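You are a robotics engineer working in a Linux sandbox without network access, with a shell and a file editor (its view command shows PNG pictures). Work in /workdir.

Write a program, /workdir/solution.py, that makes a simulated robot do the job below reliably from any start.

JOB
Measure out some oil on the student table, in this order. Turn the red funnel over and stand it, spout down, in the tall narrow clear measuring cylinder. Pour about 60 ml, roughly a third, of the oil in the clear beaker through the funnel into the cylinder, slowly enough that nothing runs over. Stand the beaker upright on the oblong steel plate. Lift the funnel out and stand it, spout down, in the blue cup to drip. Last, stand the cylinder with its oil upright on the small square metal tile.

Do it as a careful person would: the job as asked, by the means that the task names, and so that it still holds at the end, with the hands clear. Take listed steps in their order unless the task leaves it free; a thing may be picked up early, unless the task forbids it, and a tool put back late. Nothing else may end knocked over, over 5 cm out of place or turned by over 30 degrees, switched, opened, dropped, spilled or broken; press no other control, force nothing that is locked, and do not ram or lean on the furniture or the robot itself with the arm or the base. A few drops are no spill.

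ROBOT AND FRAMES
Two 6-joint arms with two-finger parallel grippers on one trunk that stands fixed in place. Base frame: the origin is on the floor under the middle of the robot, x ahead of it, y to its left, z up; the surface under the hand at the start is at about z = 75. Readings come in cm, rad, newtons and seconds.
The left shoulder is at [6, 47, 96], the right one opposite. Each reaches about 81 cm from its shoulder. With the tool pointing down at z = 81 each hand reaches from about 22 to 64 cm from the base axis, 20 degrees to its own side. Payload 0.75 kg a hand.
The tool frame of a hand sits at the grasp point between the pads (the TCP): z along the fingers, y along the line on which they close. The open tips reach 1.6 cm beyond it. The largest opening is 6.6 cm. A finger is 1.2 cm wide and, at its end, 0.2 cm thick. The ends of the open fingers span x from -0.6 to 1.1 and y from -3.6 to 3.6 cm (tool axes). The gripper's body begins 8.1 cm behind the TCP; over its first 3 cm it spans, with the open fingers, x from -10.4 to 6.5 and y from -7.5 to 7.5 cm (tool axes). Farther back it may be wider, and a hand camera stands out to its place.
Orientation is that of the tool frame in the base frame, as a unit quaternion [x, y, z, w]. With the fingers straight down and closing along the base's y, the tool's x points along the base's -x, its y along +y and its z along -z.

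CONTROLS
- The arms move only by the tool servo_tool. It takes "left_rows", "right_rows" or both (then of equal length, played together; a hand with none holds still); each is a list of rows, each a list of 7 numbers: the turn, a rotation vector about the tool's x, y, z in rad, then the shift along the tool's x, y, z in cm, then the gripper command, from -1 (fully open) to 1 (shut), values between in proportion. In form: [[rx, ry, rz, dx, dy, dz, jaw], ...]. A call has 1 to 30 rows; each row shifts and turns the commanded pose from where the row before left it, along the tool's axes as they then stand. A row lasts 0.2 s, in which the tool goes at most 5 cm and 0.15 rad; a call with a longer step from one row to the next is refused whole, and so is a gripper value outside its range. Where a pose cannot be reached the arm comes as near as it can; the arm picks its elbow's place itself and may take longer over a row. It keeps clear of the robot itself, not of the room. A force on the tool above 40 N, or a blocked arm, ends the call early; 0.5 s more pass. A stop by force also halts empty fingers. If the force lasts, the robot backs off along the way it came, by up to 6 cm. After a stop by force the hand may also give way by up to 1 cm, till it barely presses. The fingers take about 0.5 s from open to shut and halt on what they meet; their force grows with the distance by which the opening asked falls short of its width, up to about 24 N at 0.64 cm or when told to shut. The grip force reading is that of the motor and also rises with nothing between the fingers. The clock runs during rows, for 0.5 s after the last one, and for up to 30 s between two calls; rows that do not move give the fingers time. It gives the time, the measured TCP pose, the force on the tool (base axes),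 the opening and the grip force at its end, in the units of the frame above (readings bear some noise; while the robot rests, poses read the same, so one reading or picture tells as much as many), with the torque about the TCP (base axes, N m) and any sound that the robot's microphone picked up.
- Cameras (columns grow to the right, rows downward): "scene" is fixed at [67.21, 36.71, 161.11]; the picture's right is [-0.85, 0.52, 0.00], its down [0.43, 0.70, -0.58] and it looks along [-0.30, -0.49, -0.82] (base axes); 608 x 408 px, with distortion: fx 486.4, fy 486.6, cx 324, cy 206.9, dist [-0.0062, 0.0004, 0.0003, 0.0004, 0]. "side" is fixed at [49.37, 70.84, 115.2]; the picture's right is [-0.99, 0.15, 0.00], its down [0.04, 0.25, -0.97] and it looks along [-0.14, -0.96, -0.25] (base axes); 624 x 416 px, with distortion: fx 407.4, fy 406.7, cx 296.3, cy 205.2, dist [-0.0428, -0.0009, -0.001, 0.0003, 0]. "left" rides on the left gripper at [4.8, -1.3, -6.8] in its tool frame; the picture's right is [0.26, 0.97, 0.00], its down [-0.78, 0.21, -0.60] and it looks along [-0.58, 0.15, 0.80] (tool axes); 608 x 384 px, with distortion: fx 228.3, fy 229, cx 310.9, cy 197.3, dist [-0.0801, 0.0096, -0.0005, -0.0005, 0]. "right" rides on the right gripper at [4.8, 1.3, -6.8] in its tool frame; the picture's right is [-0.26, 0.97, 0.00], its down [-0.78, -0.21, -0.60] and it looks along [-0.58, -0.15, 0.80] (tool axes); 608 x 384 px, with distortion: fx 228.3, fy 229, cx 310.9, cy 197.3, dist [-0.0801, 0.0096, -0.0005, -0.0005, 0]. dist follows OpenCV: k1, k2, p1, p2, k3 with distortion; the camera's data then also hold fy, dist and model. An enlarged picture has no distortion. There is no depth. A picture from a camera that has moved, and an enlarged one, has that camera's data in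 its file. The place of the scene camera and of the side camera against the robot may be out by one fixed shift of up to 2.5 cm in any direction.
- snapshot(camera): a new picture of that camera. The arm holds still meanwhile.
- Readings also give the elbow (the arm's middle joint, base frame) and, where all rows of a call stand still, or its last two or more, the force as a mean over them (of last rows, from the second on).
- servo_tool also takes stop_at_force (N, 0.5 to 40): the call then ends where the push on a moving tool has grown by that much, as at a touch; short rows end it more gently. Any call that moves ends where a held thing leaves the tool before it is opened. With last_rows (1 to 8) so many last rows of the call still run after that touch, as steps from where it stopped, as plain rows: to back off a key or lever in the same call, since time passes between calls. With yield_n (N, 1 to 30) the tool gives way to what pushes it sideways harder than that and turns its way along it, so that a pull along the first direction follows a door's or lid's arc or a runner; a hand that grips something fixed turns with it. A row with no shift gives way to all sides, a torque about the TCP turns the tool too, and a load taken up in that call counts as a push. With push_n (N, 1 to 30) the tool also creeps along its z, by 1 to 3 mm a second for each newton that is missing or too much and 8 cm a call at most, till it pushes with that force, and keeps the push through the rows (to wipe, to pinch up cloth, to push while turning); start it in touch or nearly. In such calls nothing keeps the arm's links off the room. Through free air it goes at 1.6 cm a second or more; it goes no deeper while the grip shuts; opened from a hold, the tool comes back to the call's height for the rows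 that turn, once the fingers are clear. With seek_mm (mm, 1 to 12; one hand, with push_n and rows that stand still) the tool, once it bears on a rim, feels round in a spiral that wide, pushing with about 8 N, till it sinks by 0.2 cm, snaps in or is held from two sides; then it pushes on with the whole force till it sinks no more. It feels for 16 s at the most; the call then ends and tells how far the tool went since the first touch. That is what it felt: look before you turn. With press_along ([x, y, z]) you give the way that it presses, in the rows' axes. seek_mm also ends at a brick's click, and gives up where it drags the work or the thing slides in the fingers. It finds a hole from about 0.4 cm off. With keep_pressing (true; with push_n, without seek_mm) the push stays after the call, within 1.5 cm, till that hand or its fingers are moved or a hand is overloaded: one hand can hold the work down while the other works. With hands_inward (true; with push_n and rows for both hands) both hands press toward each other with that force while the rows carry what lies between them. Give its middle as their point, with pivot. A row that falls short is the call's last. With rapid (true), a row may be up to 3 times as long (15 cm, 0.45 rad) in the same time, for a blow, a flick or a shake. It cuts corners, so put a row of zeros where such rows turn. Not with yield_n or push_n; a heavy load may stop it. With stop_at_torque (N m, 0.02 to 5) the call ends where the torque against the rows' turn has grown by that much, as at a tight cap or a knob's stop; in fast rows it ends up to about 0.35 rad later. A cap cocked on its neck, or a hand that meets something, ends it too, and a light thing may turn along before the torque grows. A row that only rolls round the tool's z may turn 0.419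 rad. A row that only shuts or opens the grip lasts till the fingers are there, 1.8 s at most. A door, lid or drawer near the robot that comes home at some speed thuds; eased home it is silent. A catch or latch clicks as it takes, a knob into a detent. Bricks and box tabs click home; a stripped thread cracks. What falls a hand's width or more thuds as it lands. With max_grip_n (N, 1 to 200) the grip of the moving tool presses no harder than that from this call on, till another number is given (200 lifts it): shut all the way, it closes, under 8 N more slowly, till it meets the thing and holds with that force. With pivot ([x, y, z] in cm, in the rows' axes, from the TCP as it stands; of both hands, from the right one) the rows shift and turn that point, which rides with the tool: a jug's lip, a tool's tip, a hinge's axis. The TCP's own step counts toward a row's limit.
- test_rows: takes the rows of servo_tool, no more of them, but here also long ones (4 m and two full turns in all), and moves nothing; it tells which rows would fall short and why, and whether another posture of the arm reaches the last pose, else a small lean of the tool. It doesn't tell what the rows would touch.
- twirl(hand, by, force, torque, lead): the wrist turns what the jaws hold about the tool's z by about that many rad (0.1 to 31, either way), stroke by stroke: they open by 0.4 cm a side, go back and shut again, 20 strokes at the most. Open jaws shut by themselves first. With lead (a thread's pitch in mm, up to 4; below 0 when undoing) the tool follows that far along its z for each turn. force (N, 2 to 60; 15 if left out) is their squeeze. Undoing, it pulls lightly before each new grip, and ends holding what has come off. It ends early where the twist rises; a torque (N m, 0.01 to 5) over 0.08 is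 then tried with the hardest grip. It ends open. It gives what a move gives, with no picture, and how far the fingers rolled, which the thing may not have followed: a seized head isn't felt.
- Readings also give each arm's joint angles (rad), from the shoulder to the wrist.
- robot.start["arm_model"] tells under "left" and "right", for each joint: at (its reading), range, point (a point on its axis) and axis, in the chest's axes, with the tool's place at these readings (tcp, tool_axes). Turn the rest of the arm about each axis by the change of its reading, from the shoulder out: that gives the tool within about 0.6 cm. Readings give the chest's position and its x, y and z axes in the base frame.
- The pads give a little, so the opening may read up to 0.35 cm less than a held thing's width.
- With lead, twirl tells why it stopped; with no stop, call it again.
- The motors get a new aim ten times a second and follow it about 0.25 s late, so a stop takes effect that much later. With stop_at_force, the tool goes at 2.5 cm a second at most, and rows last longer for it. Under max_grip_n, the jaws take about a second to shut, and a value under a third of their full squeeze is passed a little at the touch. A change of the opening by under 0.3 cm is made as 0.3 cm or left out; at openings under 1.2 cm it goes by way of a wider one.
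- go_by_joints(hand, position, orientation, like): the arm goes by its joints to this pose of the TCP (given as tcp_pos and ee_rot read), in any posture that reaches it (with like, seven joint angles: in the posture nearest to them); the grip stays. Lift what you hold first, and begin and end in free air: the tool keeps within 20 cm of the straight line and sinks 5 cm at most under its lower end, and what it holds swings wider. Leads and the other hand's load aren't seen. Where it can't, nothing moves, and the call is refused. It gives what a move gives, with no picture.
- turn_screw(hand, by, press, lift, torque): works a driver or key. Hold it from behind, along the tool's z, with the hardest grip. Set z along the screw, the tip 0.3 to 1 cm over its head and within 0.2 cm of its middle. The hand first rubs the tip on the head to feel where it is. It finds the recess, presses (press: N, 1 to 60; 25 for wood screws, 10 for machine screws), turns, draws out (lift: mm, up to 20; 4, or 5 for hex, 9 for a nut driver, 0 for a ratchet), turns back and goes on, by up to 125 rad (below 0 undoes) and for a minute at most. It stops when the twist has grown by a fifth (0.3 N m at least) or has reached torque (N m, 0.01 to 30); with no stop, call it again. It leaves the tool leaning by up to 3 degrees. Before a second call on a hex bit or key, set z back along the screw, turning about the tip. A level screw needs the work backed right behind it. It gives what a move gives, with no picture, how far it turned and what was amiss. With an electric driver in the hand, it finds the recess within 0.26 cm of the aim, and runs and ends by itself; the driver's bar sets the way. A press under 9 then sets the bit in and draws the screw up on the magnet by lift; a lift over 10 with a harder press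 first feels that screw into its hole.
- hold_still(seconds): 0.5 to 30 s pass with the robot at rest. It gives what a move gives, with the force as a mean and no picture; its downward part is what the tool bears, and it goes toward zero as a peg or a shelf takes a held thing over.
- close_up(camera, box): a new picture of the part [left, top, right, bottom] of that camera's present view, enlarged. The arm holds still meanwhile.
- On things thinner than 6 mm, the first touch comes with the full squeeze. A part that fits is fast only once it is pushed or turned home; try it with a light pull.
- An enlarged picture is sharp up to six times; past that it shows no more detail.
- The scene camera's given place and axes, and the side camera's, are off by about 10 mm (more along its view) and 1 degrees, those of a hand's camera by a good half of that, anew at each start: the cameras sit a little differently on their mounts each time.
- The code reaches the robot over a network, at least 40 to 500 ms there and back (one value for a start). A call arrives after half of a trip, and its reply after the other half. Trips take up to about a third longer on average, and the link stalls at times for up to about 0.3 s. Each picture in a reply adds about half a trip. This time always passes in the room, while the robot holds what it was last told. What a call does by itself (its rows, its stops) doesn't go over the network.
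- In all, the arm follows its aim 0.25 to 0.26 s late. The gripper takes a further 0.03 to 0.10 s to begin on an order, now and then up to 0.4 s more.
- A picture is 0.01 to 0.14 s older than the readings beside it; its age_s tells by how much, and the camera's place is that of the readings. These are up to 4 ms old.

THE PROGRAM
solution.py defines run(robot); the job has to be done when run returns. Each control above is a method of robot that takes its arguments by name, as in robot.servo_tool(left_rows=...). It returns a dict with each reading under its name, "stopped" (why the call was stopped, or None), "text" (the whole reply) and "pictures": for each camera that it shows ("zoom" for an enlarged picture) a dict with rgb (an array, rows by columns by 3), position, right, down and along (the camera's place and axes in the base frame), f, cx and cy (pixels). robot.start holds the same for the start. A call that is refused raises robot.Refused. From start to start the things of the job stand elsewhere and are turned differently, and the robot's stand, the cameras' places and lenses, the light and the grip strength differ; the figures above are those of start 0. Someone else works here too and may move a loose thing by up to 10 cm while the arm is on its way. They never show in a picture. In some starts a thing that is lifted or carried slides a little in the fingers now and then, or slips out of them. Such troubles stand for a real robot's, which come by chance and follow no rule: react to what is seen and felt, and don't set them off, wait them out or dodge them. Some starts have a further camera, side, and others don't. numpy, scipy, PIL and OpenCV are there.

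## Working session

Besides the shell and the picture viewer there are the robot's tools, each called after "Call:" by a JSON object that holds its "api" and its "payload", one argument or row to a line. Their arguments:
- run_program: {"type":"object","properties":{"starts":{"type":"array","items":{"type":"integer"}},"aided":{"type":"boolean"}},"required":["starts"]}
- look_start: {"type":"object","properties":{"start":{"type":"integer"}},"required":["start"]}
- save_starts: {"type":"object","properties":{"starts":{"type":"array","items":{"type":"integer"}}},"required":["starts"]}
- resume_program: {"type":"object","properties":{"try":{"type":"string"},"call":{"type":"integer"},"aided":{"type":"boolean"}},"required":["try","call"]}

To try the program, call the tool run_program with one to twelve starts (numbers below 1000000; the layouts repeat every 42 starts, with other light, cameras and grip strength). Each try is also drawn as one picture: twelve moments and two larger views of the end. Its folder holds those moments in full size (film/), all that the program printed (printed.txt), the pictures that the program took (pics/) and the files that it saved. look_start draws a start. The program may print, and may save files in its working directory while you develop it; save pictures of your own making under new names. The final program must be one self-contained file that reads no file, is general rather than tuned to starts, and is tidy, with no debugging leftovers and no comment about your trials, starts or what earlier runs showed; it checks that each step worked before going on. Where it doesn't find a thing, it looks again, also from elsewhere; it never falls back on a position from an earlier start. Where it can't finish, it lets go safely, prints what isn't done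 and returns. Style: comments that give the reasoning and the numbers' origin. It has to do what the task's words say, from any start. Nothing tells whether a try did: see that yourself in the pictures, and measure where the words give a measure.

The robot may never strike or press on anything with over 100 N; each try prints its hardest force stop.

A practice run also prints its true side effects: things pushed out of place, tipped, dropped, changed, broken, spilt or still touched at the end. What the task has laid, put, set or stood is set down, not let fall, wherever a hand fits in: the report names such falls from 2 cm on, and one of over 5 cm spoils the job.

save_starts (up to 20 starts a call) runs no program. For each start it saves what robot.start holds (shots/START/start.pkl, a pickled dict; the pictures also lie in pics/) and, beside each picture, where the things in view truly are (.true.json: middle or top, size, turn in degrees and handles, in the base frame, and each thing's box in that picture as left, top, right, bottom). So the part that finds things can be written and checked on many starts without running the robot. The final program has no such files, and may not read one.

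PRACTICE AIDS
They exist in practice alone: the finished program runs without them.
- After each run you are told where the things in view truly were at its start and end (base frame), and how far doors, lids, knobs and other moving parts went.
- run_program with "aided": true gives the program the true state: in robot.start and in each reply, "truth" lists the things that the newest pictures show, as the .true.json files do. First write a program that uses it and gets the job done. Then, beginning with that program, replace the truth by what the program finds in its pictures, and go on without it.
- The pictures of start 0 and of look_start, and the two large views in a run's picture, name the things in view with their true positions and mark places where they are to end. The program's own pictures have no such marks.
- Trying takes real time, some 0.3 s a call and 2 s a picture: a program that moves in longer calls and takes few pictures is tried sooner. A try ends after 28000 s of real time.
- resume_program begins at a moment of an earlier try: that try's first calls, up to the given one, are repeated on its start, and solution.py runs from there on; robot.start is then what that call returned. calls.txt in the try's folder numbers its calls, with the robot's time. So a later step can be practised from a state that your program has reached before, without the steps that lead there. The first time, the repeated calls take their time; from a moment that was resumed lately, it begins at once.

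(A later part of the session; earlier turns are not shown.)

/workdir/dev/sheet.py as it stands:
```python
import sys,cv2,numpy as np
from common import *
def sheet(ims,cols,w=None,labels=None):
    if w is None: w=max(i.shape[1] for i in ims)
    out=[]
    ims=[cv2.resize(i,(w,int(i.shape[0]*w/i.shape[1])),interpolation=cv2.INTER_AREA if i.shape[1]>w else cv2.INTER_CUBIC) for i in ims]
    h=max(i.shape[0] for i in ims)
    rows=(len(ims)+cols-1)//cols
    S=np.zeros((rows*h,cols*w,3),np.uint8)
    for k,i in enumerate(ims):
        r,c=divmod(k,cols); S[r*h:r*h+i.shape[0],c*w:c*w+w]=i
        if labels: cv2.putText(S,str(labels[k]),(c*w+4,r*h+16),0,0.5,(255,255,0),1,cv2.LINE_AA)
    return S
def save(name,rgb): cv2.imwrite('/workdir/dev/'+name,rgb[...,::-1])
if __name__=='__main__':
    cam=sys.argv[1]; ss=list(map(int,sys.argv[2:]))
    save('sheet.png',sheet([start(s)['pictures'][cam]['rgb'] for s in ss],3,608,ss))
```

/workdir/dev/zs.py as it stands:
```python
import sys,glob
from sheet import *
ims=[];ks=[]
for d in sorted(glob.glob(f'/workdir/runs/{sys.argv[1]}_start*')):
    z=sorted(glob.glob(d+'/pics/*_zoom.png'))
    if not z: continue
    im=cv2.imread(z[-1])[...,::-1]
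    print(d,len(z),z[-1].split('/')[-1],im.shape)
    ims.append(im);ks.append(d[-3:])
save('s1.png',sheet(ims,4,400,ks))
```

View /workdir/dev/s1.png

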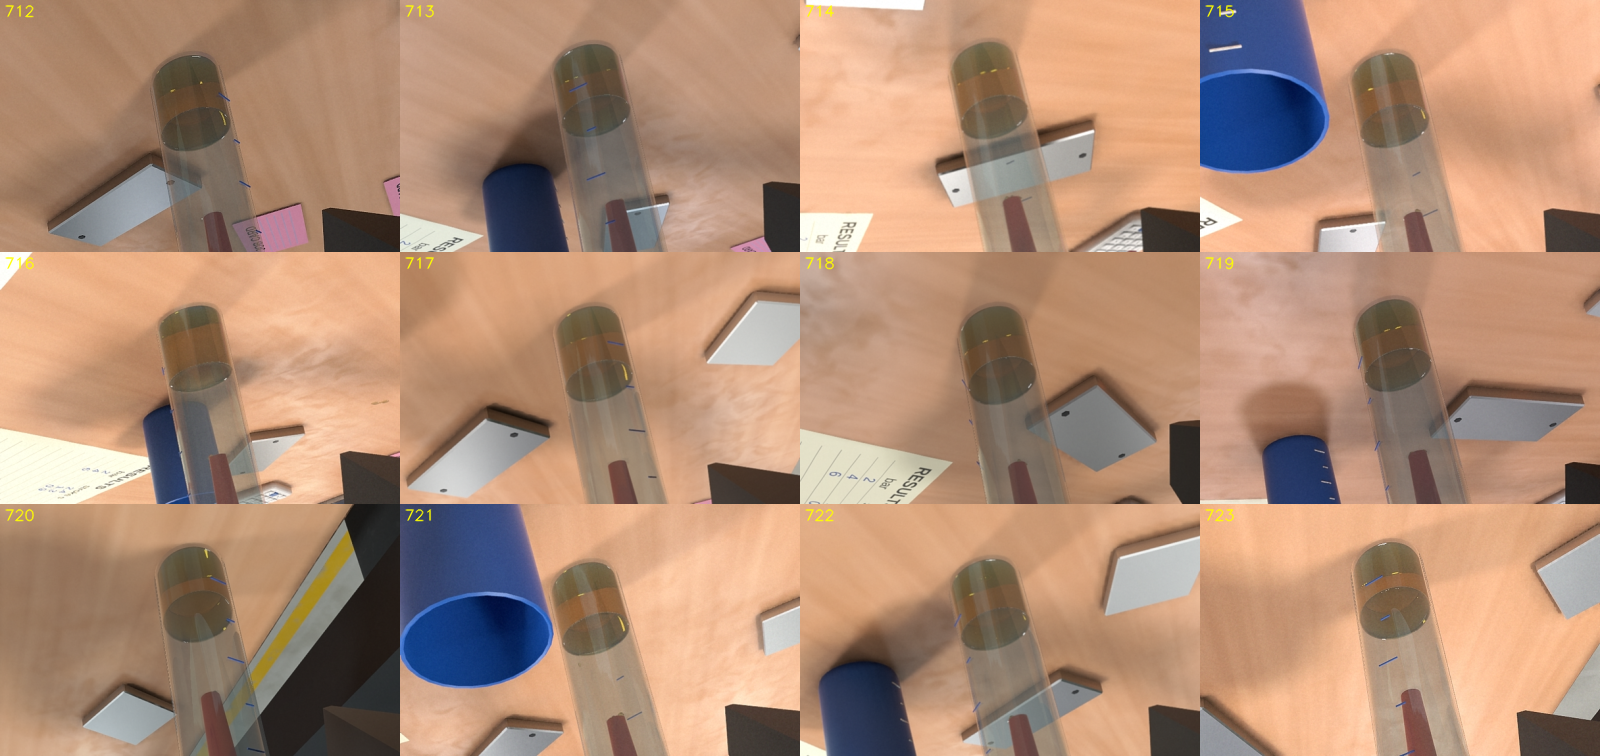

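Call:
{"api": "run_program", "payload": {
  "starts": [724,725,726,727,728,729,730,731,732,733,734,735]
}}

```text
start 724: the program ran to its end; ended at 543 s after 260 calls; force stops 0; side effects: none; picture: runs/047_start724/film.png
truly, at the start (base frame, cm): funnel middle [38.3, -17.6, 81.2], turned -97.0 degrees; measuring cylinder middle [42.3, 3.5, 83.5], turned -4.0 degrees; fresh oil beaker middle [44.3, 15.5, 79.5], turned -146.0 degrees; steel slide plate middle [52.4, 27.1, 75.6], turned 15.0 degrees; condensate cup middle [53.0, -13.0, 79.5], turned -53.0 degrees; polished metal tile middle [26.0, 7.7, 75.4], turned 120.0 degrees
truly, at the end (base frame, cm): funnel middle [52.4, -12.1, 82.0], turned 129.0 degrees; measuring cylinder middle [26.2, 7.5, 84.4], turned -40.0 degrees; valve stand middle [769.3, -213.5, 115.4], turned -90.0 degrees; fresh oil beaker middle [52.6, 27.2, 80.7], turned -125.0 degrees; steel slide plate middle [52.4, 27.1, 75.6], turned 15.0 degrees; condensate cup middle [53.0, -12.9, 79.5], turned -53.0 degrees; polished metal tile middle [26.0, 7.7, 75.4], turned 120.0 degrees; exercise sheet middle [40.0, -46.0, 75.0], its own corners [[23.8, -37.7, 75.0], [26.8, -58.5, 75.0], [56.2, -54.3, 75.0], [53.2, -33.5, 75.0]], 100% lying open; index card middle [33.0, 52.0, 75.1], turned -86.0 degrees
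Poured about 57 ml. All is done.

start 725: the program ran to its end; ended at 712 s after 337 calls; force stops 0; side effects: none; picture: runs/047_start725/film.png
truly, at the start (base frame, cm): funnel middle [48.6, -15.5, 81.2], turned -2.0 degrees; measuring cylinder middle [36.0, -16.9, 83.5], turned -82.0 degrees; fresh oil beaker middle [46.0, 5.7, 79.5], turned 150.0 degrees; steel slide plate middle [57.9, 19.8, 75.6], turned -168.0 degrees; condensate cup middle [62.9, -17.5, 79.5], turned 126.0 degrees; polished metal tile middle [33.4, -8.3, 75.4], turned 107.0 degrees
truly, at the end (base frame, cm): funnel middle [62.4, -16.8, 81.9], turned 135.0 degrees; measuring cylinder middle [33.4, -8.5, 84.4], turned -106.0 degrees; valve stand middle [774.2, -223.7, 115.4], turned -90.0 degrees; fresh oil beaker middle [58.1, 19.8, 80.7], turned 90.0 degrees; steel slide plate middle [57.9, 19.8, 75.6], turned -168.0 degrees; condensate cup middle [63.1, -17.5, 79.5], turned 126.0 degrees; polished metal tile middle [33.4, -8.3, 75.4], turned 107.0 degrees; index card middle [38.0, 42.0, 75.1], turned -86.0 degrees; index card middle [55.0, 40.0, 75.1], turned -96.0 degrees
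Poured about 59 ml. All is done.

start 726: the program ran to its end; ended at 629 s after 299 calls; force stops 0; side effects: none; picture: runs/047_start726/film.png
truly, at the start (base frame, cm): funnel middle [36.1, -13.3, 81.2], turned -123.0 degrees; measuring cylinder middle [55.3, 10.8, 83.5], turned -169.0 degrees; fresh oil beaker middle [47.0, 24.6, 79.5], turned -130.0 degrees; steel slide plate middle [67.2, 16.3, 75.6], turned 8.0 degrees; condensate cup middle [64.3, -5.2, 79.5], turned 55.0 degrees; polished metal tile middle [38.3, 8.2, 75.4], turned -99.0 degrees
truly, at the end (base frame, cm): funnel middle [63.9, -6.1, 81.9], turned -113.0 degrees; measuring cylinder middle [38.4, 7.8, 84.4], turned 178.0 degrees; valve stand middle [779.3, -208.5, 115.4], turned -90.0 degrees; fresh oil beaker middle [67.6, 16.2, 80.7], turned -155.0 degrees; steel slide plate middle [67.2, 16.3, 75.6], turned 8.0 degrees; condensate cup middle [64.3, -5.2, 79.5], turned 55.0 degrees; polished metal tile middle [38.3, 8.2, 75.4], turned -99.0 degrees; exercise sheet middle [50.0, -41.0, 75.0], its own corners [[33.8, -32.7, 75.0], [36.8, -53.5, 75.0], [66.2, -49.3, 75.0], [63.2, -28.5, 75.0]], 100% lying open
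Trouble: not seen in place: cup
Poured about 62 ml. All is done.

start 727: the program ran to its end; ended at 514 s after 275 calls; force stops 0; side effects: none; picture: runs/047_start727/film.png
truly, at the start (base frame, cm): funnel middle [43.1, -4.3, 81.2], turned 92.0 degrees; measuring cylinder middle [37.9, 11.2, 83.5], turned 42.0 degrees; fresh oil beaker middle [35.0, 28.5, 79.5], turned 77.0 degrees; steel slide plate middle [59.4, 20.4, 75.6], turned -75.0 degrees; condensate cup middle [55.6, 2.4, 79.5], turned -176.0 degrees; polished metal tile middle [25.1, 15.4, 75.4], turned 78.0 degrees
truly, at the end (base frame, cm): funnel middle [56.5, 2.3, 82.0], turned 4.0 degrees; measuring cylinder middle [25.3, 15.0, 84.4], turned 6.0 degrees; valve stand middle [769.2, -198.7, 115.4], turned -90.0 degrees; fresh oil beaker middle [59.8, 19.8, 80.7], turned 147.0 degrees; steel slide plate middle [59.4, 20.4, 75.6], turned -75.0 degrees; condensate cup middle [55.5, 2.3, 79.5], turned -175.0 degrees; polished metal tile middle [25.1, 15.4, 75.4], turned 78.0 degrees; exercise sheet middle [40.0, -31.0, 75.0], its own corners [[23.8, -22.7, 75.0], [26.7, -43.5, 75.0], [56.2, -39.3, 75.0], [53.2, -18.5, 75.0]], 100% lying open
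Trouble: not seen in place: beaker
Poured about 59 ml. All is done.

start 728: the program ran to its end; ended at 582 s after 289 calls; force stops 0; side effects: none; picture: runs/047_start728/film.png
truly, at the start (base frame, cm): funnel middle [38.1, -10.3, 81.2], turned -87.0 degrees; measuring cylinder middle [60.1, 1.2, 83.5], turned 59.0 degrees; fresh oil beaker middle [56.2, 12.4, 79.5], turned 112.0 degrees; steel slide plate middle [60.4, 24.3, 75.6], turned -3.0 degrees; condensate cup middle [64.7, -7.4, 79.5], turned -88.0 degrees; polished metal tile middle [37.9, 3.1, 75.4], turned 99.0 degrees
truly, at the end (base frame, cm): funnel middle [65.0, -8.3, 82.0], turned -86.0 degrees; measuring cylinder middle [38.1, 2.8, 84.4], turned 82.0 degrees; valve stand middle [774.3, -203.5, 115.4], turned -90.0 degrees; fresh oil beaker middle [60.7, 23.6, 80.7], turned 114.0 degrees; steel slide plate middle [60.4, 24.3, 75.6], turned -3.0 degrees; condensate cup middle [64.8, -7.4, 79.5], turned -88.0 degrees; polished metal tile middle [37.9, 3.1, 75.4], turned 99.0 degrees; exercise sheet middle [45.0, -36.0, 75.0], its own corners [[28.8, -27.7, 75.0], [31.8, -48.5, 75.0], [61.2, -44.3, 75.0], [58.2, -23.5, 75.0]], 100% lying open
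Trouble: the left arm fell short
Poured about 57 ml. All is done.

start 729: the program ran to its end; ended at 549 s after 263 calls; force stops 0; side effects: none; picture: runs/047_start729/film.png
truly, at the start (base frame, cm): funnel middle [40.9, -21.0, 81.2], turned -171.0 degrees; measuring cylinder middle [45.7, 5.8, 83.5], turned 136.0 degrees; fresh oil beaker middle [37.0, 16.8, 79.5], turned -179.0 degrees; steel slide plate middle [58.5, 3.3, 75.6], turned 93.0 degrees; condensate cup middle [64.6, -13.4, 79.5], turned -32.0 degrees; polished metal tile middle [45.2, -4.7, 75.4], turned -140.0 degrees
truly, at the end (base frame, cm): funnel middle [64.1, -14.2, 82.0], turned -121.0 degrees; measuring cylinder middle [45.3, -4.3, 84.4], turned 112.0 degrees; valve stand middle [774.2, -213.7, 115.4], turned -90.0 degrees; fresh oil beaker middle [58.9, 2.8, 80.7], turned 156.0 degrees; steel slide plate middle [58.5, 3.3, 75.6], turned 93.0 degrees; condensate cup middle [64.6, -13.3, 79.5], turned -32.0 degrees; polished metal tile middle [45.2, -4.7, 75.4], turned -140.0 degrees; exercise sheet middle [45.0, -46.0, 75.0], its own corners [[28.8, -37.7, 75.0], [31.7, -58.5, 75.0], [61.2, -54.3, 75.0], [58.2, -33.5, 75.0]], 100% lying open; index card middle [38.0, 52.0, 75.1], turned -86.0 degrees
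Poured about 60 ml. All is done.

start 730: the program ran to its end; ended at 581 s after 302 calls; force stops 0; side effects: none; picture: runs/047_start730/film.png
truly, at the start (base frame, cm): funnel middle [42.9, -23.9, 81.2], turned 14.0 degrees; measuring cylinder middle [62.3, -8.4, 83.5], turned -168.0 degrees; fresh oil beaker middle [53.5, 9.0, 79.5], turned -92.0 degrees; steel slide plate middle [69.2, 17.7, 75.6], turned 114.0 degrees; condensate cup middle [73.7, -18.5, 79.5], turned 61.0 degrees; polished metal tile middle [41.9, -7.4, 75.4], turned 56.0 degrees
truly, at the end (base frame, cm): funnel middle [74.6, -18.2, 82.0], turned 23.0 degrees; measuring cylinder middle [42.2, -7.1, 84.4], turned -142.0 degrees; valve stand middle [784.2, -223.7, 115.4], turned -90.0 degrees; fresh oil beaker middle [69.8, 17.5, 80.7], turned -19.0 degrees; steel slide plate middle [69.2, 17.7, 75.6], turned 114.0 degrees; condensate cup middle [73.7, -18.5, 79.5], turned 61.0 degrees; polished metal tile middle [41.9, -7.4, 75.4], turned 56.0 degrees; index card middle [48.0, 42.0, 75.1], turned -86.0 degrees
Poured about 57 ml. All is done.

start 731: the program ran to its end; ended at 560 s after 265 calls; force stops 0; side effects: none; picture: runs/047_start731/film.png
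truly, at the start (base frame, cm): funnel middle [34.5, -6.6, 81.2], turned 94.0 degrees; measuring cylinder middle [43.3, 7.8, 83.5], turned -107.0 degrees; fresh oil beaker middle [48.4, 31.8, 79.5], turned -126.0 degrees; steel slide plate middle [65.8, 23.8, 75.6], turned 109.0 degrees; condensate cup middle [49.8, -10.7, 79.5], turned -174.0 degrees; polished metal tile middle [30.0, 16.5, 75.4], turned 175.0 degrees
truly, at the end (base frame, cm): funnel middle [50.8, -11.0, 81.9], turned -34.0 degrees; measuring cylinder middle [30.2, 16.3, 84.4], turned -120.0 degrees; valve stand middle [774.3, -203.5, 115.4], turned -90.0 degrees; fresh oil beaker middle [66.1, 23.8, 80.7], turned -91.0 degrees; steel slide plate middle [65.8, 23.8, 75.6], turned 109.0 degrees; condensate cup middle [49.9, -10.7, 79.5], turned -174.0 degrees; polished metal tile middle [30.0, 16.5, 75.4], turned 175.0 degrees; exercise sheet middle [45.0, -36.0, 75.0], its own corners [[28.8, -27.7, 75.0], [31.8, -48.5, 75.0], [61.2, -44.3, 75.0], [58.2, -23.5, 75.0]], 100% lying open
Poured about 59 ml. All is done.

start 732: the program ran to its end; ended at 804 s after 388 calls; force stops 0; side effects: none; picture: runs/047_start732/film.png
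truly, at the start (base frame, cm): funnel middle [35.8, -13.4, 81.2], turned -64.0 degrees; measuring cylinder middle [53.2, -0.2, 83.5], turned -106.0 degrees; fresh oil beaker middle [39.4, 11.7, 79.5], turned 3.0 degrees; steel slide plate middle [48.2, 25.6, 75.6], turned 37.0 degrees; condensate cup middle [64.3, -12.6, 79.5], turned -49.0 degrees; polished metal tile middle [29.7, 12.1, 75.4], turned -145.0 degrees
truly, at the end (base frame, cm): funnel middle [63.7, -11.9, 82.0], turned 146.0 degrees; measuring cylinder middle [29.7, 11.9, 84.4], turned -167.0 degrees; valve stand middle [774.2, -218.7, 115.4], turned -90.0 degrees; fresh oil beaker middle [48.6, 25.3, 80.7], turned -35.0 degrees; steel slide plate middle [48.2, 25.6, 75.6], turned 37.0 degrees; condensate cup middle [64.5, -12.6, 79.5], turned -50.0 degrees; polished metal tile middle [29.7, 12.1, 75.4], turned -145.0 degrees; index card middle [38.0, 47.0, 75.1], turned -86.0 degrees; exercise sheet middle [45.0, -51.0, 75.0], its own corners [[28.8, -42.7, 75.0], [31.7, -63.5, 75.0], [61.2, -59.3, 75.0], [58.2, -38.5, 75.0]], 100% lying open
Trouble: not seen in place: beaker
Trouble: not found: beaker
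Poured about 62 ml. All is done.

start 733: the program ran to its end; ended at 570 s after 257 calls; force stops 0; side effects: none; picture: runs/047_start733/film.png
truly, at the start (base frame, cm): funnel middle [36.0, -14.0, 81.2], turned 173.0 degrees; measuring cylinder middle [45.6, -2.4, 83.5], turned -107.0 degrees; fresh oil beaker middle [29.7, 13.4, 79.5], turned -6.0 degrees; steel slide plate middle [52.9, 28.4, 75.6], turned 5.0 degrees; condensate cup middle [53.5, -12.9, 79.5], turned -129.0 degrees; polished metal tile middle [30.1, 3.5, 75.4], turned -98.0 degrees
truly, at the end (base frame, cm): funnel middle [53.2, -13.8, 82.0], turned -121.0 degrees; measuring cylinder middle [30.6, 3.3, 84.4], turned -106.0 degrees; valve stand middle [764.2, -213.7, 115.4], turned -90.0 degrees; fresh oil beaker middle [53.5, 28.1, 80.7], turned 109.0 degrees; steel slide plate middle [52.9, 28.4, 75.6], turned 5.0 degrees; condensate cup middle [53.5, -13.0, 79.5], turned -129.0 degrees; polished metal tile middle [30.1, 3.5, 75.4], turned -98.0 degrees; exercise sheet middle [35.0, -46.0, 75.0], its own corners [[18.8, -37.7, 75.0], [21.7, -58.5, 75.0], [51.2, -54.3, 75.0], [48.2, -33.5, 75.0]], 100% lying open; index card middle [28.0, 52.0, 75.1], turned -86.0 degrees; index card middle [45.0, 50.0, 75.1], turned -96.0 degrees
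Poured about 61 ml. All is done.

start 734: the program ran to its end; ended at 580 s after 276 calls; force stops 0; side effects: none; picture: runs/047_start734/film.png
truly, at the start (base frame, cm): funnel middle [35.9, -9.0, 81.2], turned 25.0 degrees; measuring cylinder middle [56.9, 6.8, 83.5], turned -101.0 degrees; fresh oil beaker middle [29.9, 23.3, 79.5], turned 96.0 degrees; steel slide plate middle [56.4, 30.4, 75.6], turned 60.0 degrees; condensate cup middle [51.3, -10.4, 79.5], turned 91.0 degrees; polished metal tile middle [42.1, 17.1, 75.4], turned -61.0 degrees
truly, at the end (base frame, cm): funnel middle [51.8, -9.7, 81.9], turned 62.0 degrees; measuring cylinder middle [42.4, 16.8, 84.4], turned -114.0 degrees; valve stand middle [769.3, -213.5, 115.4], turned -90.0 degrees; fresh oil beaker middle [56.8, 31.0, 80.7], turned -78.0 degrees; steel slide plate middle [56.4, 30.4, 75.6], turned 60.0 degrees; condensate cup middle [51.3, -10.4, 79.5], turned 91.0 degrees; polished metal tile middle [42.1, 17.1, 75.4], turned -61.0 degrees; exercise sheet middle [40.0, -46.0, 75.0], its own corners [[23.8, -37.7, 75.0], [26.8, -58.5, 75.0], [56.2, -54.3, 75.0], [53.2, -33.5, 75.0]], 100% lying open; index card middle [33.0, 52.0, 75.1], turned -86.0 degrees
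Trouble: the left arm fell short
Poured about 60 ml. All is done.

start 735: the program ran to its end; ended at 662 s after 280 calls; force stops 0; side effects: none; picture: runs/047_start735/film.png
truly, at the start (base frame, cm): funnel middle [40.5, -18.9, 81.2], turned 163.0 degrees; measuring cylinder middle [39.3, 17.4, 83.5], turned -150.0 degrees; fresh oil beaker middle [27.8, 27.9, 79.5], turned -119.0 degrees; steel slide plate middle [61.9, 14.5, 75.6], turned 73.0 degrees; condensate cup middle [53.7, 0.3, 79.5], turned -75.0 degrees; polished metal tile middle [34.2, 1.2, 75.4], turned -51.0 degrees
truly, at the end (base frame, cm): funnel middle [54.6, -0.5, 82.0], turned -43.0 degrees; measuring cylinder middle [34.1, 1.0, 84.4], turned -174.0 degrees; valve stand middle [769.3, -213.5, 115.4], turned -90.0 degrees; fresh oil beaker middle [62.0, 14.3, 80.7], turned -88.0 degrees; steel slide plate middle [61.9, 14.5, 75.6], turned 73.0 degrees; condensate cup middle [53.8, 0.3, 79.5], turned -75.0 degrees; polished metal tile middle [34.2, 1.2, 75.4], turned -51.0 degrees; exercise sheet middle [40.0, -46.0, 75.0], its own corners [[23.8, -37.7, 75.0], [26.8, -58.5, 75.0], [56.2, -54.3, 75.0], [53.2, -33.5, 75.0]], 100% lying open; index card middle [33.0, 52.0, 75.1], turned -86.0 degrees
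Trouble: the beaker has slid in the fingers
Poured about 58 ml. All is done.
```

```bash
cd /workdir/dev; python3 zs.py 047
```

```text
/workdir/runs/047_start724 8 176_zoom.png (384, 608, 3)
/workdir/runs/047_start725 7 223_zoom.png (384, 608, 3)
/workdir/runs/047_start726 7 172_zoom.png (384, 608, 3)
/workdir/runs/047_start727 9 193_zoom.png (384, 608, 3)
/workdir/runs/047_start728 9 208_zoom.png (384, 608, 3)
/workdir/runs/047_start729 10 180_zoom.png (384, 608, 3)
/workdir/runs/047_start730 9 221_zoom.png (384, 608, 3)
/workdir/runs/047_start731 11 183_zoom.png (384, 608, 3)
/workdir/runs/047_start732 9 183_zoom.png (384, 608, 3)
/workdir/runs/047_start733 10 172_zoom.png (384, 608, 3)
/workdir/runs/047_start734 10 182_zoom.png (384, 608, 3)
/workdir/runs/047_start735 9 193_zoom.png (384, 608, 3)
```

View /workdir/dev/s1.png

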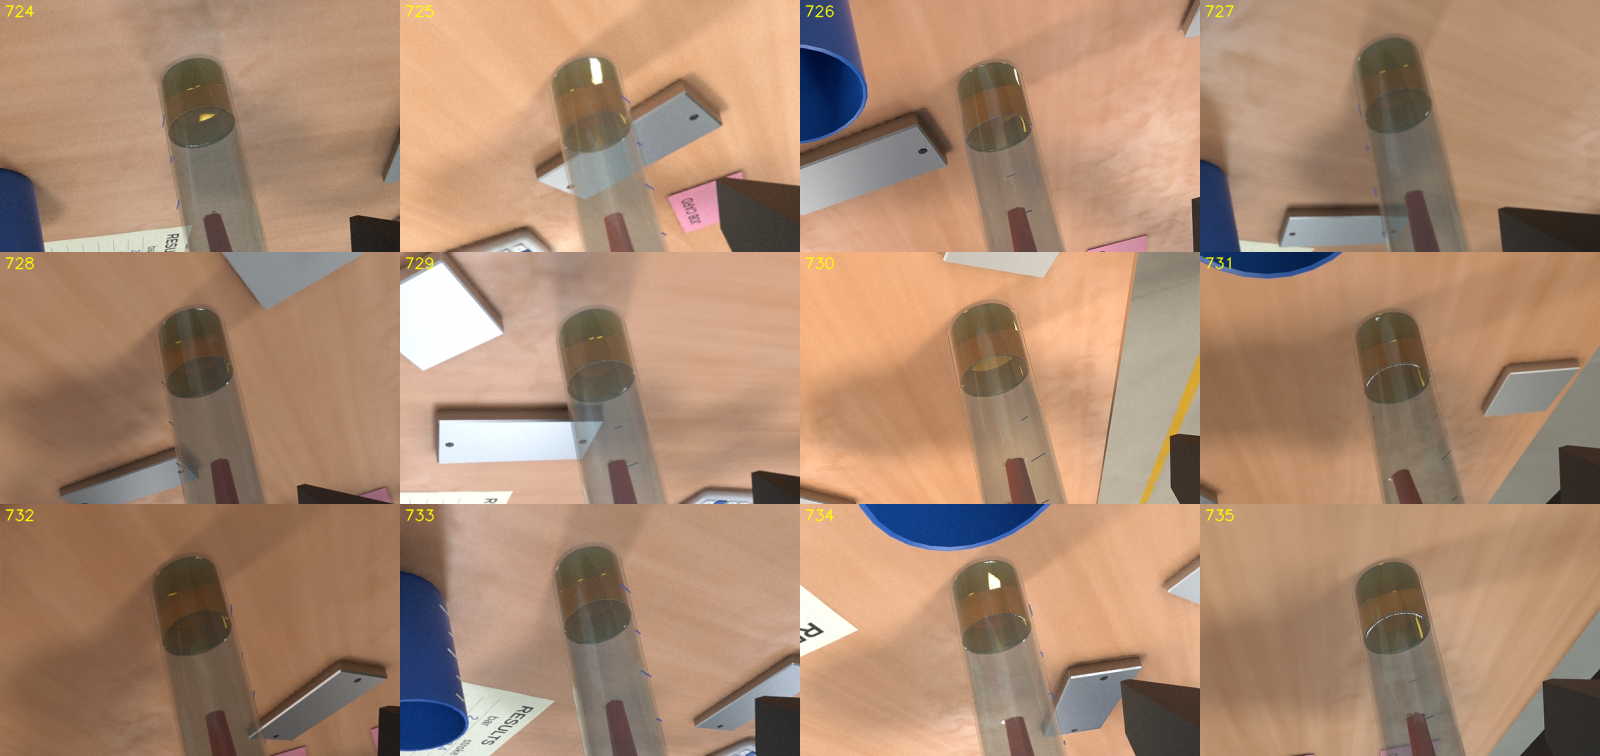

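View /workdir/runs/047_start732/film.png

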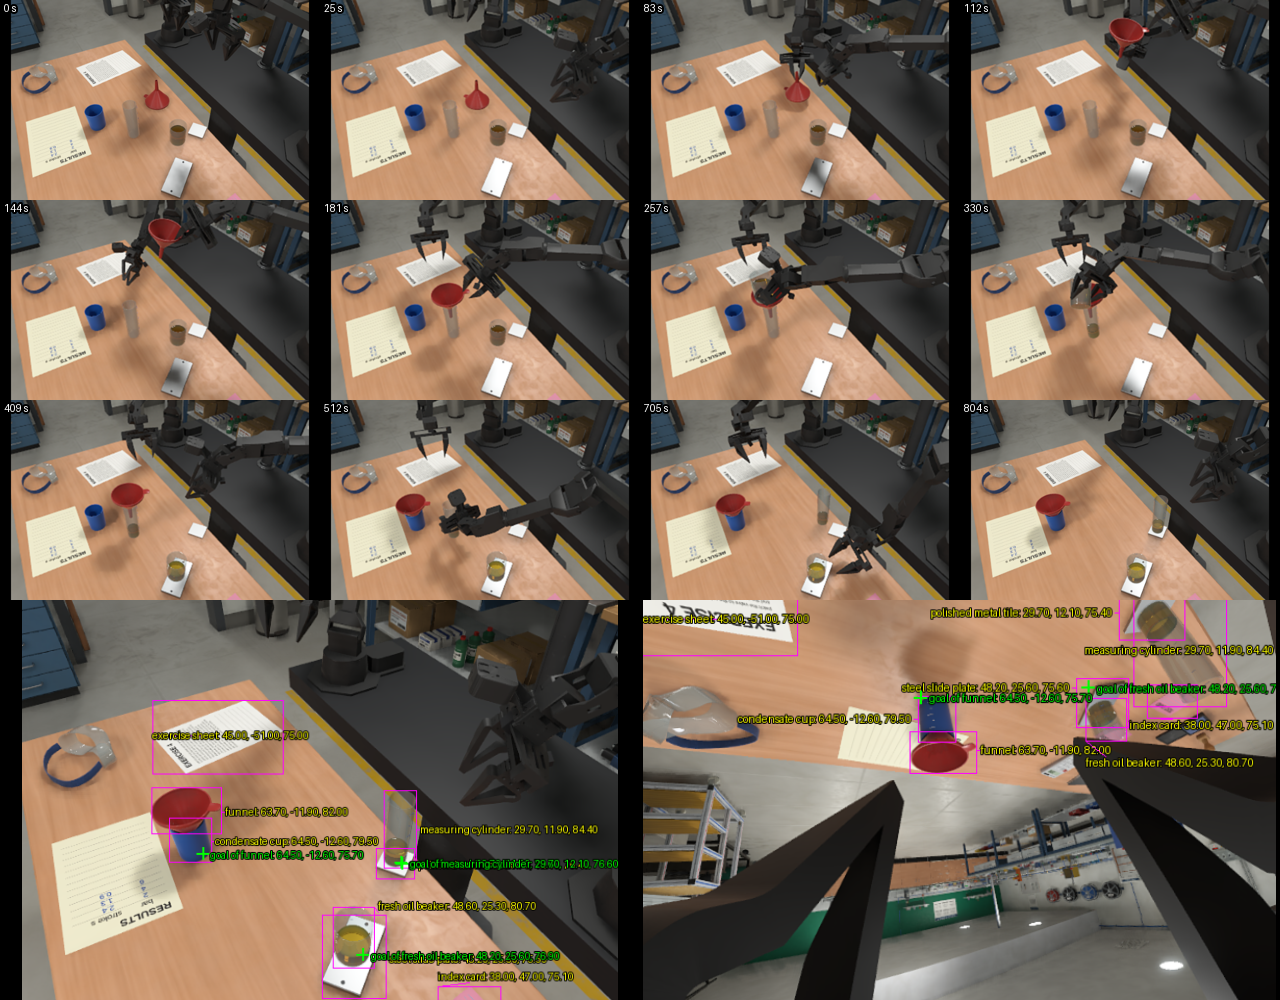

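```bash
cd /workdir; wc solution.py; sed -n 1,420p solution.py
```

```text
  2102  13730 109966 solution.py
"""Measures out 60 ml of oil through a funnel, and puts beaker, funnel and cylinder in their places.

The arms' readings are degrees off and there is no sense of touch, so everything goes by the two
hand cameras.  Known outlines are fitted to their pictures, and one filter learns from the fits
where the things are, how they sit in the fingers and how far the arms are off.  One hand works
while the other watches it.  Each step is checked by eye; after a trouble the table is looked over
anew, and the job goes on from how things stand then.
"""

import collections
import contextlib
import functools
import itertools

import cv2
import numpy as np
from scipy.sparse.csgraph import dijkstra
from scipy.spatial.transform import Rotation


class Trouble(Exception):
    """A step cannot be done as things stand."""


# ---------------------------------------------------------------------------
# Poses and arm kinematics.  Lengths are in cm, angles in rad.  A pose is a
# 4 x 4 matrix, and all helpers also take stacks of them.
# ---------------------------------------------------------------------------

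X, Y, Z = 0, 1, 2
UP = np.array([0.0, 0.0, 1.0])


def shift(x=0.0, y=0.0, z=0.0):
    x, y, z = np.broadcast_arrays(x, y, z)
    T = np.tile(np.eye(4), x.shape + (1, 1))
    T[..., 0, 3], T[..., 1, 3], T[..., 2, 3] = x, y, z
    return T


def at(point):
    return shift(*np.moveaxis(np.asarray(point, float), -1, 0))


def turn(axis, angle):
    T = np.tile(np.eye(4), np.shape(angle) + (1, 1))
    i, j = (axis + 1) % 3, (axis + 2) % 3
    T[..., i, i] = T[..., j, j] = np.cos(angle)
    T[..., j, i] = np.sin(angle)
    T[..., i, j] = -np.sin(angle)
    return T


def invert(T):
    out = np.zeros_like(T)
    out[..., :3, :3] = np.swapaxes(T[..., :3, :3], -1, -2)
    out[..., :3, 3] = -(out[..., :3, :3] @ T[..., :3, 3:])[..., 0]
    out[..., 3, 3] = 1
    return out


def apply(T, points):
    return points @ np.swapaxes(T[..., :3, :3], -1, -2) + T[..., None, :3, 3]


def to_pose(v):
    """Pose from six numbers: a shift and a rotation vector."""
    v = np.asarray(v, float)
    T = at(v[..., :3])
    T[..., :3, :3] = Rotation.from_rotvec(v[..., 3:].reshape(-1, 3)).as_matrix().reshape(v.shape[:-1] + (3, 3))
    return T


def to_six(T):
    spin = Rotation.from_matrix(T[..., :3, :3].reshape(-1, 3, 3)).as_rotvec()
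    return np.concatenate([T[..., :3, 3], spin.reshape(T.shape[:-2] + (3,))], -1)


def length(v):
    return np.sqrt(np.sum(np.square(v), -1))


def unit(v):
    return v / np.maximum(length(v), 1e-9)[..., None]


def wrap(angle):
    return (angle + np.pi) % (2 * np.pi) - np.pi


def bearing(v):
    return np.arctan2(v[..., 1], v[..., 0])


def in_parts(function, stack, size=60):
    """Applies the function to a long stack a part at a time, to save memory."""
    return np.concatenate([function(part) for part in np.array_split(stack, 1 + len(stack) // size)])


def aim(heading, dip):
    """Tool axes with the fingers along that heading, dipping that much, closing level, camera below."""
    return turn(Z, heading) @ turn(Y, np.pi / 2 + np.asarray(dip))


# Link lengths and joint ranges as in robot.start["arm_model"]; the upper arm has a 6 cm crank.
HANDS = ("left", "right")
OTHER = {"left": "right", "right": "left"}
SIDE = {"left": 1, "right": -1}
SHOULDER = {hand: np.array([6.0, 47.0 * SIDE[hand], 96.0]) for hand in HANDS}
UPPER_ARM, FOREARM, HAND_LENGTH, CRANK = 30.594, 30.0, 19.97, np.arctan2(6, 30)
# The ranges less about 0.13, the room that calibration and sag need.  The wrist bend stops at
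# 1.85, since near its upper end the hand meets the forearm.
JOINT_LOW = np.array([-2.9, -1.6, 0.4, -2.92, -1.70, -2.92])
JOINT_HIGH = np.array([2.9, 1.16, 2.95, 2.92, 1.85, 2.92])
# The straighter the elbow, the larger the force that the joints' friction is taken for.  Under
# about 0.75 it can pass the 40 N at which the arm stops, so postures keep over this where they can.
EASY_ELBOW = 0.95


def links(hand, q):
    """Poses of the elbow, the wrist and the tool for the six joint angles q."""
    q = np.moveaxis(np.asarray(q, float), -1, 0)
    sign = -SIDE[hand]
    elbow = at(SHOULDER[hand]) @ turn(Z, sign * q[0]) @ turn(Y, q[1] + CRANK) @ shift(z=UPPER_ARM)
    wrist = elbow @ turn(Y, q[2] - CRANK) @ shift(z=FOREARM) @ turn(Z, sign * q[3])
    return elbow, wrist, wrist @ turn(Y, q[4]) @ turn(Z, sign * q[5]) @ shift(z=HAND_LENGTH)


def forward(hand, q):
    return links(hand, q)[2]


def inverse(hand, T, bend):
    """Elbow-up joint angles for the tool pose T with the wrist bent to the side bend (+1 or -1); NaN if too far."""
    sign = -SIDE[hand]
    wrist = T[..., :3, 3] - HAND_LENGTH * T[..., :3, 2] - SHOULDER[hand]
    cos = (length(wrist) ** 2 - UPPER_ARM ** 2 - FOREARM ** 2) / (2 * UPPER_ARM * FOREARM)
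    elbow = np.arccos(np.clip(cos, -1, 1))
    lean = (np.arctan2(length(wrist[..., :2]), wrist[..., 2])
            - np.arctan2(FOREARM * np.sin(elbow), UPPER_ARM + FOREARM * np.cos(elbow)))
    W = invert(turn(Z, bearing(wrist)) @ turn(Y, lean + elbow)) @ T
    q = np.stack([sign * bearing(wrist), lean - CRANK, elbow + CRANK,
                  sign * np.arctan2(bend * W[..., 1, 2], bend * W[..., 0, 2]),
                  bend * np.arccos(np.clip(W[..., 2, 2], -1, 1)),
                  sign * np.arctan2(bend * W[..., 2, 1], -bend * W[..., 2, 0])], -1)
    return np.where((np.abs(cos) < 1)[..., None], q, np.nan)


def joint_room(q):
    """How far the worst joint is from the end of its range; negative outside it or out of reach."""
    return np.nan_to_num(np.minimum(q - JOINT_LOW, JOINT_HIGH - q).min(-1), nan=-1.0)


# ---------------------------------------------------------------------------
# Driving an arm
# ---------------------------------------------------------------------------

FULL_OPENING = 6.6
# The soft joints stay behind their command by a part that grows with the weight they bear and by
# a part from friction, against the way they last moved.  Both were fitted to commanded less
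# measured angles (rad; the load is in units of 30 cm of lever on the forearm's weight).
SAG = np.array([0.0, 0.011, 0.007, 0.017, 0.010, 0.0])
FRICTION = np.array([0.0035, 0.007, 0.008, 0.004, 0.0045, 0.004])
FRICTION_PER_LOAD = np.array([0.0, 0.0065, 0.001, 0.0, 0.0, 0.0])
# Joint travel in one 0.2 s row at full pace; with it the tool stays under 5 cm and 0.15 rad a row.
ROW_TRAVEL = np.array([0.06, 0.06, 0.07, 0.12, 0.12, 0.14])


def weight_load(hand, q):
    """The slope of the arm's potential energy along each joint.

    The weights are rough shares; the hand's acts 12 cm beyond the wrist and 1 cm away from the camera's side.
    """
    def energy(q):
        elbow, wrist, tool = links(hand, q)
        return (0.6 * elbow[..., 2, 3] + wrist[..., 2, 3] + 12 * tool[..., 2, 2] - tool[..., 2, 0]) / 30
    return (energy(q[..., None, :] + 1e-4 * np.eye(6)) - energy(q)[..., None]) / 1e-4


class Arm:
    """Makes one arm follow paths given in joint readings.

    Both arms share the latest readings, since a soft arm creeps by up to 1 cm while the other works.
    """

    def __init__(self, robot, hand, readings):
        self.robot, self.hand, self.readings = robot, hand, readings
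        self.goal = self.q              # where the readings should be
        self.command = self.q           # what the motors are told for that
        self.play = np.zeros(6)         # the side of its friction band each joint is on, -1 to 1
        self.trim = np.zeros(6)         # what the lag model misses at present, as with a load
        self.jaw = -1.0

    @property
    def q(self):
        return np.delete(np.array(self.readings[self.hand + "_joint angles"], float), 2)  # the third is a dummy

    @property
    def opening(self):
        return self.readings[self.hand + "_gripper_width"]

    def jump(self, q):
        """Goes to q by the robot's own joint move, which also makes the commanded pose known."""
        command = q + SAG * weight_load(self.hand, q)
        T = forward(self.hand, command)
        self.readings.update(self.robot.go_by_joints(
            hand=self.hand, position=T[:3, 3].tolist(), like=np.insert(command, 2, 0.0).tolist(),
            orientation=Rotation.from_matrix(T[:3, :3]).as_quat().tolist()))
        self.command, self.goal = command, self.q
        self.play, self.trim = np.zeros(6), np.zeros(6)

    def halt(self, reason):
        """Ends a move that went wrong.  Rows are steps from the commanded pose, so that is set anew."""
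        self.jump(self.q)
        raise Trouble(f"the {self.hand} arm {reason}")

    def send(self, commands, jaw):
        """Plays joint commands as rows, with these jaw values."""
        commands = np.column_stack([np.vstack([self.command, commands]), np.append(self.jaw, jaw + 0 * commands[:, 0])])
        while True:
            poses = forward(self.hand, commands[:, :6])
            steps = to_six(invert(poses[:-1]) @ poses[1:])
            long = np.flatnonzero((length(steps[:, :3]) > 4.9) | (length(steps[:, 3:]) > 0.147))
            if not len(long):
                break
            commands = np.insert(commands, long + 1, (commands[long] + commands[long + 1]) / 2, 0)
        rows = np.column_stack([steps[:, 3:], steps[:, :3], commands[1:, 6]])
        for part in np.array_split(np.arange(len(rows)), np.ceil(len(rows) / 30)):
            reply = self.robot.servo_tool(**{self.hand + "_rows": rows[part].tolist()})
            self.readings.update(reply)
            self.command, self.jaw = commands[part[-1] + 1, :6], rows[part[-1], 6]
            if reply["stopped"]:
                self.halt(f"was stopped ({reply['stopped']})")
            # With the wrist straight its two rolls can stand in for each other, so they count less there.
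            roll = min(abs(self.command[4]) / 0.8, 1.0)
            behind = np.abs((self.q - self.command) * [1, 1, 1, roll, 1, roll]).max()
            if "out of reach" in reply["text"] or behind > 0.2:
                self.halt("fell short")

    def follow(self, path, pace=1.0, check=None):
        """Moves through the joint angles in path, from rest to rest; pace 1 is about 20 cm/s at the most.

        With a check it goes about 8 cm at a time, and calls the check after each stretch.
        """
        path = np.vstack([self.goal, path])
        moves = to_six(invert(forward(self.hand, path[:-1])) @ forward(self.hand, path[1:]))
        rows = np.max([np.abs(np.diff(path, axis=0) / ROW_TRAVEL).max(1),
                       length(moves[:, :3]) / 4.0, length(moves[:, 3:]) / 0.12], axis=0)
        clock = np.concatenate([[0], np.cumsum(rows + 1e-9)]) / pace
        calls = int(np.ceil(max(clock[-1] / 17, rows.sum() / 2 if check else 0)))
        # The robot rests between calls.  It should not do so with a straight wrist, where it may lose the way.
        ticks = np.linspace(0, clock[-1], 10 * calls + 1)
        bent = np.append(ticks[[0, -1]], ticks[np.abs(np.interp(ticks, clock, path[:, 4])) > 0.15])
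        rests = np.unique(bent[np.abs(bent - ticks[::10, None]).argmin(1)])
        for begin, end in zip(rests, rests[1:]):
            # Each call eases in and out, which takes 1.5 times the rows.
            share = np.linspace(0, 1, int(np.ceil(1.5 * (end - begin))) + 2)[1:]
            times = begin + (end - begin) * share ** 2 * (3 - 2 * share)
            goals = np.column_stack([np.interp(times, clock, joint) for joint in path.T])
            commands = []
            for goal, load in zip(goals, weight_load(self.hand, goals)):
                # A joint that turns back has crossed its band after 0.004 rad; one that stands keeps its side.
                self.play = np.clip(self.play + (goal - self.goal) / 0.002, -1, 1)
                self.goal = goal
                friction = FRICTION + FRICTION_PER_LOAD * np.abs(load)
                commands.append(goal + SAG * load + friction * self.play + self.trim)
            self.send(np.array(commands), self.jaw)
            if self.miss() > 3:  # in free air it stays under 1.7
                self.halt("is held back")
            if check:
                check()

    def miss(self):
        """How far the tool rests from its goal, in cm; 0.1 rad counts as 1 cm."""
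        error = to_six(invert(forward(self.hand, self.q)) @ forward(self.hand, self.goal))
        return length(error[:3]) + 10 * length(error[3:])

    def settle(self, within=0.2):
        """Trims away what is left of the lag.  Only for free air: against a contact it would press."""
        for _ in range(3):
            if self.miss() < within:
                return
            goal, error = self.goal, self.goal - self.q
            # Joints that fell short need more trim; those that overshot also cross their band.
            self.trim = np.clip(self.trim + 0.8 * error, -0.04, 0.04)
            self.goal = goal - np.where(np.abs(error) > 0.002, error, 0)
            self.follow(goal[None], 0.3)

    def grip(self, opening, rows):
        """Brings the fingers to that opening over so many rows; 0 shuts them on what they meet."""
        jaws = np.linspace(self.jaw, 1 - 2 * opening / FULL_OPENING, rows + 1)[1:]
        jaws = np.concatenate([jaws, jaws[-1:], jaws[-1:]])
        self.send(np.tile(self.command, (len(jaws), 1)), jaws)


# ---------------------------------------------------------------------------
# The things and the robot as shapes.  Sizes were measured on enlarged pictures.
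# A thing's origin is the middle of its foot (the funnel's: of its mouth), z along its axis.
# ---------------------------------------------------------------------------

TABLE = 75.0
# Round things as (height, radius) along their axis.
PROFILE = {
    "funnel": np.array([[0.0, 5.73], [0.63, 5.68], [7.25, 0.8], [12.45, 0.57]]),
    "cylinder": np.array([[0.0, 2.33], [17.0, 2.57]]),
    "beaker": np.array([[0.0, 2.95], [9.0, 3.28]]),
    "cup": np.array([[0.0, 3.25], [9.0, 3.52]]),
}
# Flat things as half length, half width and thickness.
SLAB = {"plate": (7.0, 3.5, 1.2), "tile": (3.2, 3.2, 0.9)}
THINGS = (*PROFILE, *SLAB)
GLASSES = ("cylinder", "beaker")
WALL, FLOOR = 0.15, 0.25  # thickness of the glass
# The funnel comes to rest where its cone is as wide as the vessel's inner rim: its mouth is then this high.
FUNNEL_REST = {"cylinder": 22.05, "cup": 12.85}
TAB_MIDDLE = 6.8  # the funnel's 2 x 2 cm tab lies in the plane of its mouth

# Each kind of outline is an edge in one mix of red, green and blue, higher inside the thing.  The
# "red" and "grey" mixes are zero on the orange wood, lit or shaded, so shadows make no edges in them.
MIXES = {"red": (1.0, -1.4, 0.0), "blue": (-0.6, 0.0, 0.6), "grey": (-1.0, 0.0, 1.7), "black": (-0.15, -0.15, -0.15)}
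# Glass and oil draw whatever lies behind them toward a colour, as measured across their edges.
# With it goes the weight of hue against lightness: glass mostly pales the wood, oil darkens it.
HAZES = {"glass": ((112, 110, 106), 1.5), "oil": ((108, 92, 62), 0.3)}
TINTS = (*MIXES, *HAZES)
TINT = {name: index for index, name in enumerate(TINTS)}


def radius(name, height):
    return np.interp(height, *PROFILE[name].T)


def ring(r, z, angles):
    """Points on a circle about the axis, with their tangents."""
    cos, sin = np.cos(angles), np.sin(angles)
    return np.stack([r * cos, r * sin, z + 0 * cos], -1), np.stack([-sin, cos, 0 * cos], -1)


def frustum_outline(low, high, eye, counts, tint):
    """The outline of a cut cone seen from eye, with so many points on its low rim, each flank and its high rim.

    Gives points, directions (the inside lies to their right in the picture), tints and whether
    each point is on the outline.
    """
    (z0, r0), (z1, r1) = low, high
    toward = bearing(eye)[..., None]
    graze = ((r0 + (r1 - r0) * (eye[..., 2] - z0) / (z1 - z0)) / np.maximum(length(eye[..., :2]), 1e-6))[..., None]
    parts = []
    for side in (1, -1):
        angle = toward + side * np.arccos(np.clip(graze, -1, 1))
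        a, b = ring(r0, z0, angle)[0], ring(r1, z1, angle)[0]
        points = a + ((np.arange(counts[1]) + 0.5) / max(counts[1], 1))[:, None] * (b - a)
        parts.append((points, -side * unit(b - a) + 0 * points, (np.abs(graze) < 1) & (points[..., 0] < np.inf)))
    for z, r, count, outward in ((z0, r0, counts[0], -1), (z1, r1, counts[2], 1)):
        angles = 2 * np.pi * (np.arange(count) + 0.5) / max(count, 1)
        points, tangents = ring(r, z, toward + angles)
        end_seen = (eye[..., 2:] - z) * outward > 0
        parts.append((points, tangents * np.where(end_seen, -outward, outward)[..., None],
                      (np.cos(angles) > graze) != end_seen))
    points, directions, shown = (np.concatenate(p, eye.ndim - 1) for p in zip(*parts))
    return points, directions, np.full(shown.shape, TINT[tint]), shown


def polyline_outline(corners, counts, eye, tint):
    """Outline points along straight edges, for the same use as frustum_outline."""
    points, directions = [], []
    for a, b, count in zip(corners[:-1], corners[1:], counts):
        points.append(a + ((np.arange(count) + 1) / (count + 1))[:, None] * (b - a))
        directions.append(np.tile(unit(b - a), (count, 1)))
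    points, directions = np.vstack(points), np.vstack(directions)
    shape = eye.shape[:-1] + points.shape
    return (np.broadcast_to(points, shape), np.broadcast_to(directions, shape),
            np.full(shape[:-1], TINT[tint]), np.ones(shape[:-1], bool))


def finger_outline(opening, eye):
    """The edges of both V-shaped fingers that their own camera sees, in the tool frame."""
    parts = []
    for side in (1, -1):
        y = opening / 2
        corners = np.array([[-1.88, y + 0.44, -2.9], [-0.29, y, 1.6], [0.66, y, 1.6],
                            [0.67, y + 0.25, 1.6], [1.40, y + 1.71, -1.9]]) * [1, side, 1]
        parts.append(polyline_outline(corners[::side], [16, 4, 0, 16][::side], eye, "black"))
    return parts


def outline(name, eye, fill=0.0, density=1.0):
    """The outline of a thing seen from eye (in the thing's frame); fill is the height of its oil."""
    def counts(*numbers):
        return [int(np.ceil(n * density)) for n in numbers]

    if name == "fingers":
        parts = finger_outline(fill, eye)
    elif name in SLAB:
        a, b, top = SLAB[name]
        # The edges are rounded, so the top face seems to end a little below the top.
        corners = np.array([[a, b, 0], [a, -b, 0], [-a, -b, 0], [-a, b, 0], [a, b, 0]]) + (top - 0.13) * UP
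        parts = [polyline_outline(corners, counts(10, 16 if a > b else 10) * 2, eye, "grey")]
    elif name == "funnel":
        mouth, band, neck, tip = PROFILE[name]
        parts = [frustum_outline(mouth, band, eye, counts(44, 0, 44), "red"),
                 frustum_outline(band, neck, eye, counts(0, 12, 0), "red"),
                 frustum_outline(neck, tip, eye, counts(0, 8, 6), "red")]
    elif name == "cup":
        parts = [frustum_outline(*PROFILE[name], eye, counts(28, 12, 28), "blue")]
    else:
        # Low down it is the inside of a glass that shows most clearly.
        bottom, level = ((z, radius(name, z) - WALL) for z in (FLOOR, fill))
        rim = PROFILE[name][-1]
        parts = [frustum_outline(bottom, rim, eye, counts(24, 20, 24), "glass")] if fill < 1 else [
            frustum_outline(bottom, level, eye, counts(28, 2 * fill, 20), "oil"),
            frustum_outline((fill, radius(name, fill)), rim, eye, counts(0, rim[0] - fill, 20), "glass")]
    return tuple(np.concatenate(p, eye.ndim - 1) for p in zip(*parts))


def gripper_spheres(opening):
    """Spheres (x, y, z, radius) that cover a hand, in its tool frame; the first ten are the fingers.

    They follow the gripper's stated sizes and the fingers' outline in the pictures.
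    """
    y = opening / 2
```

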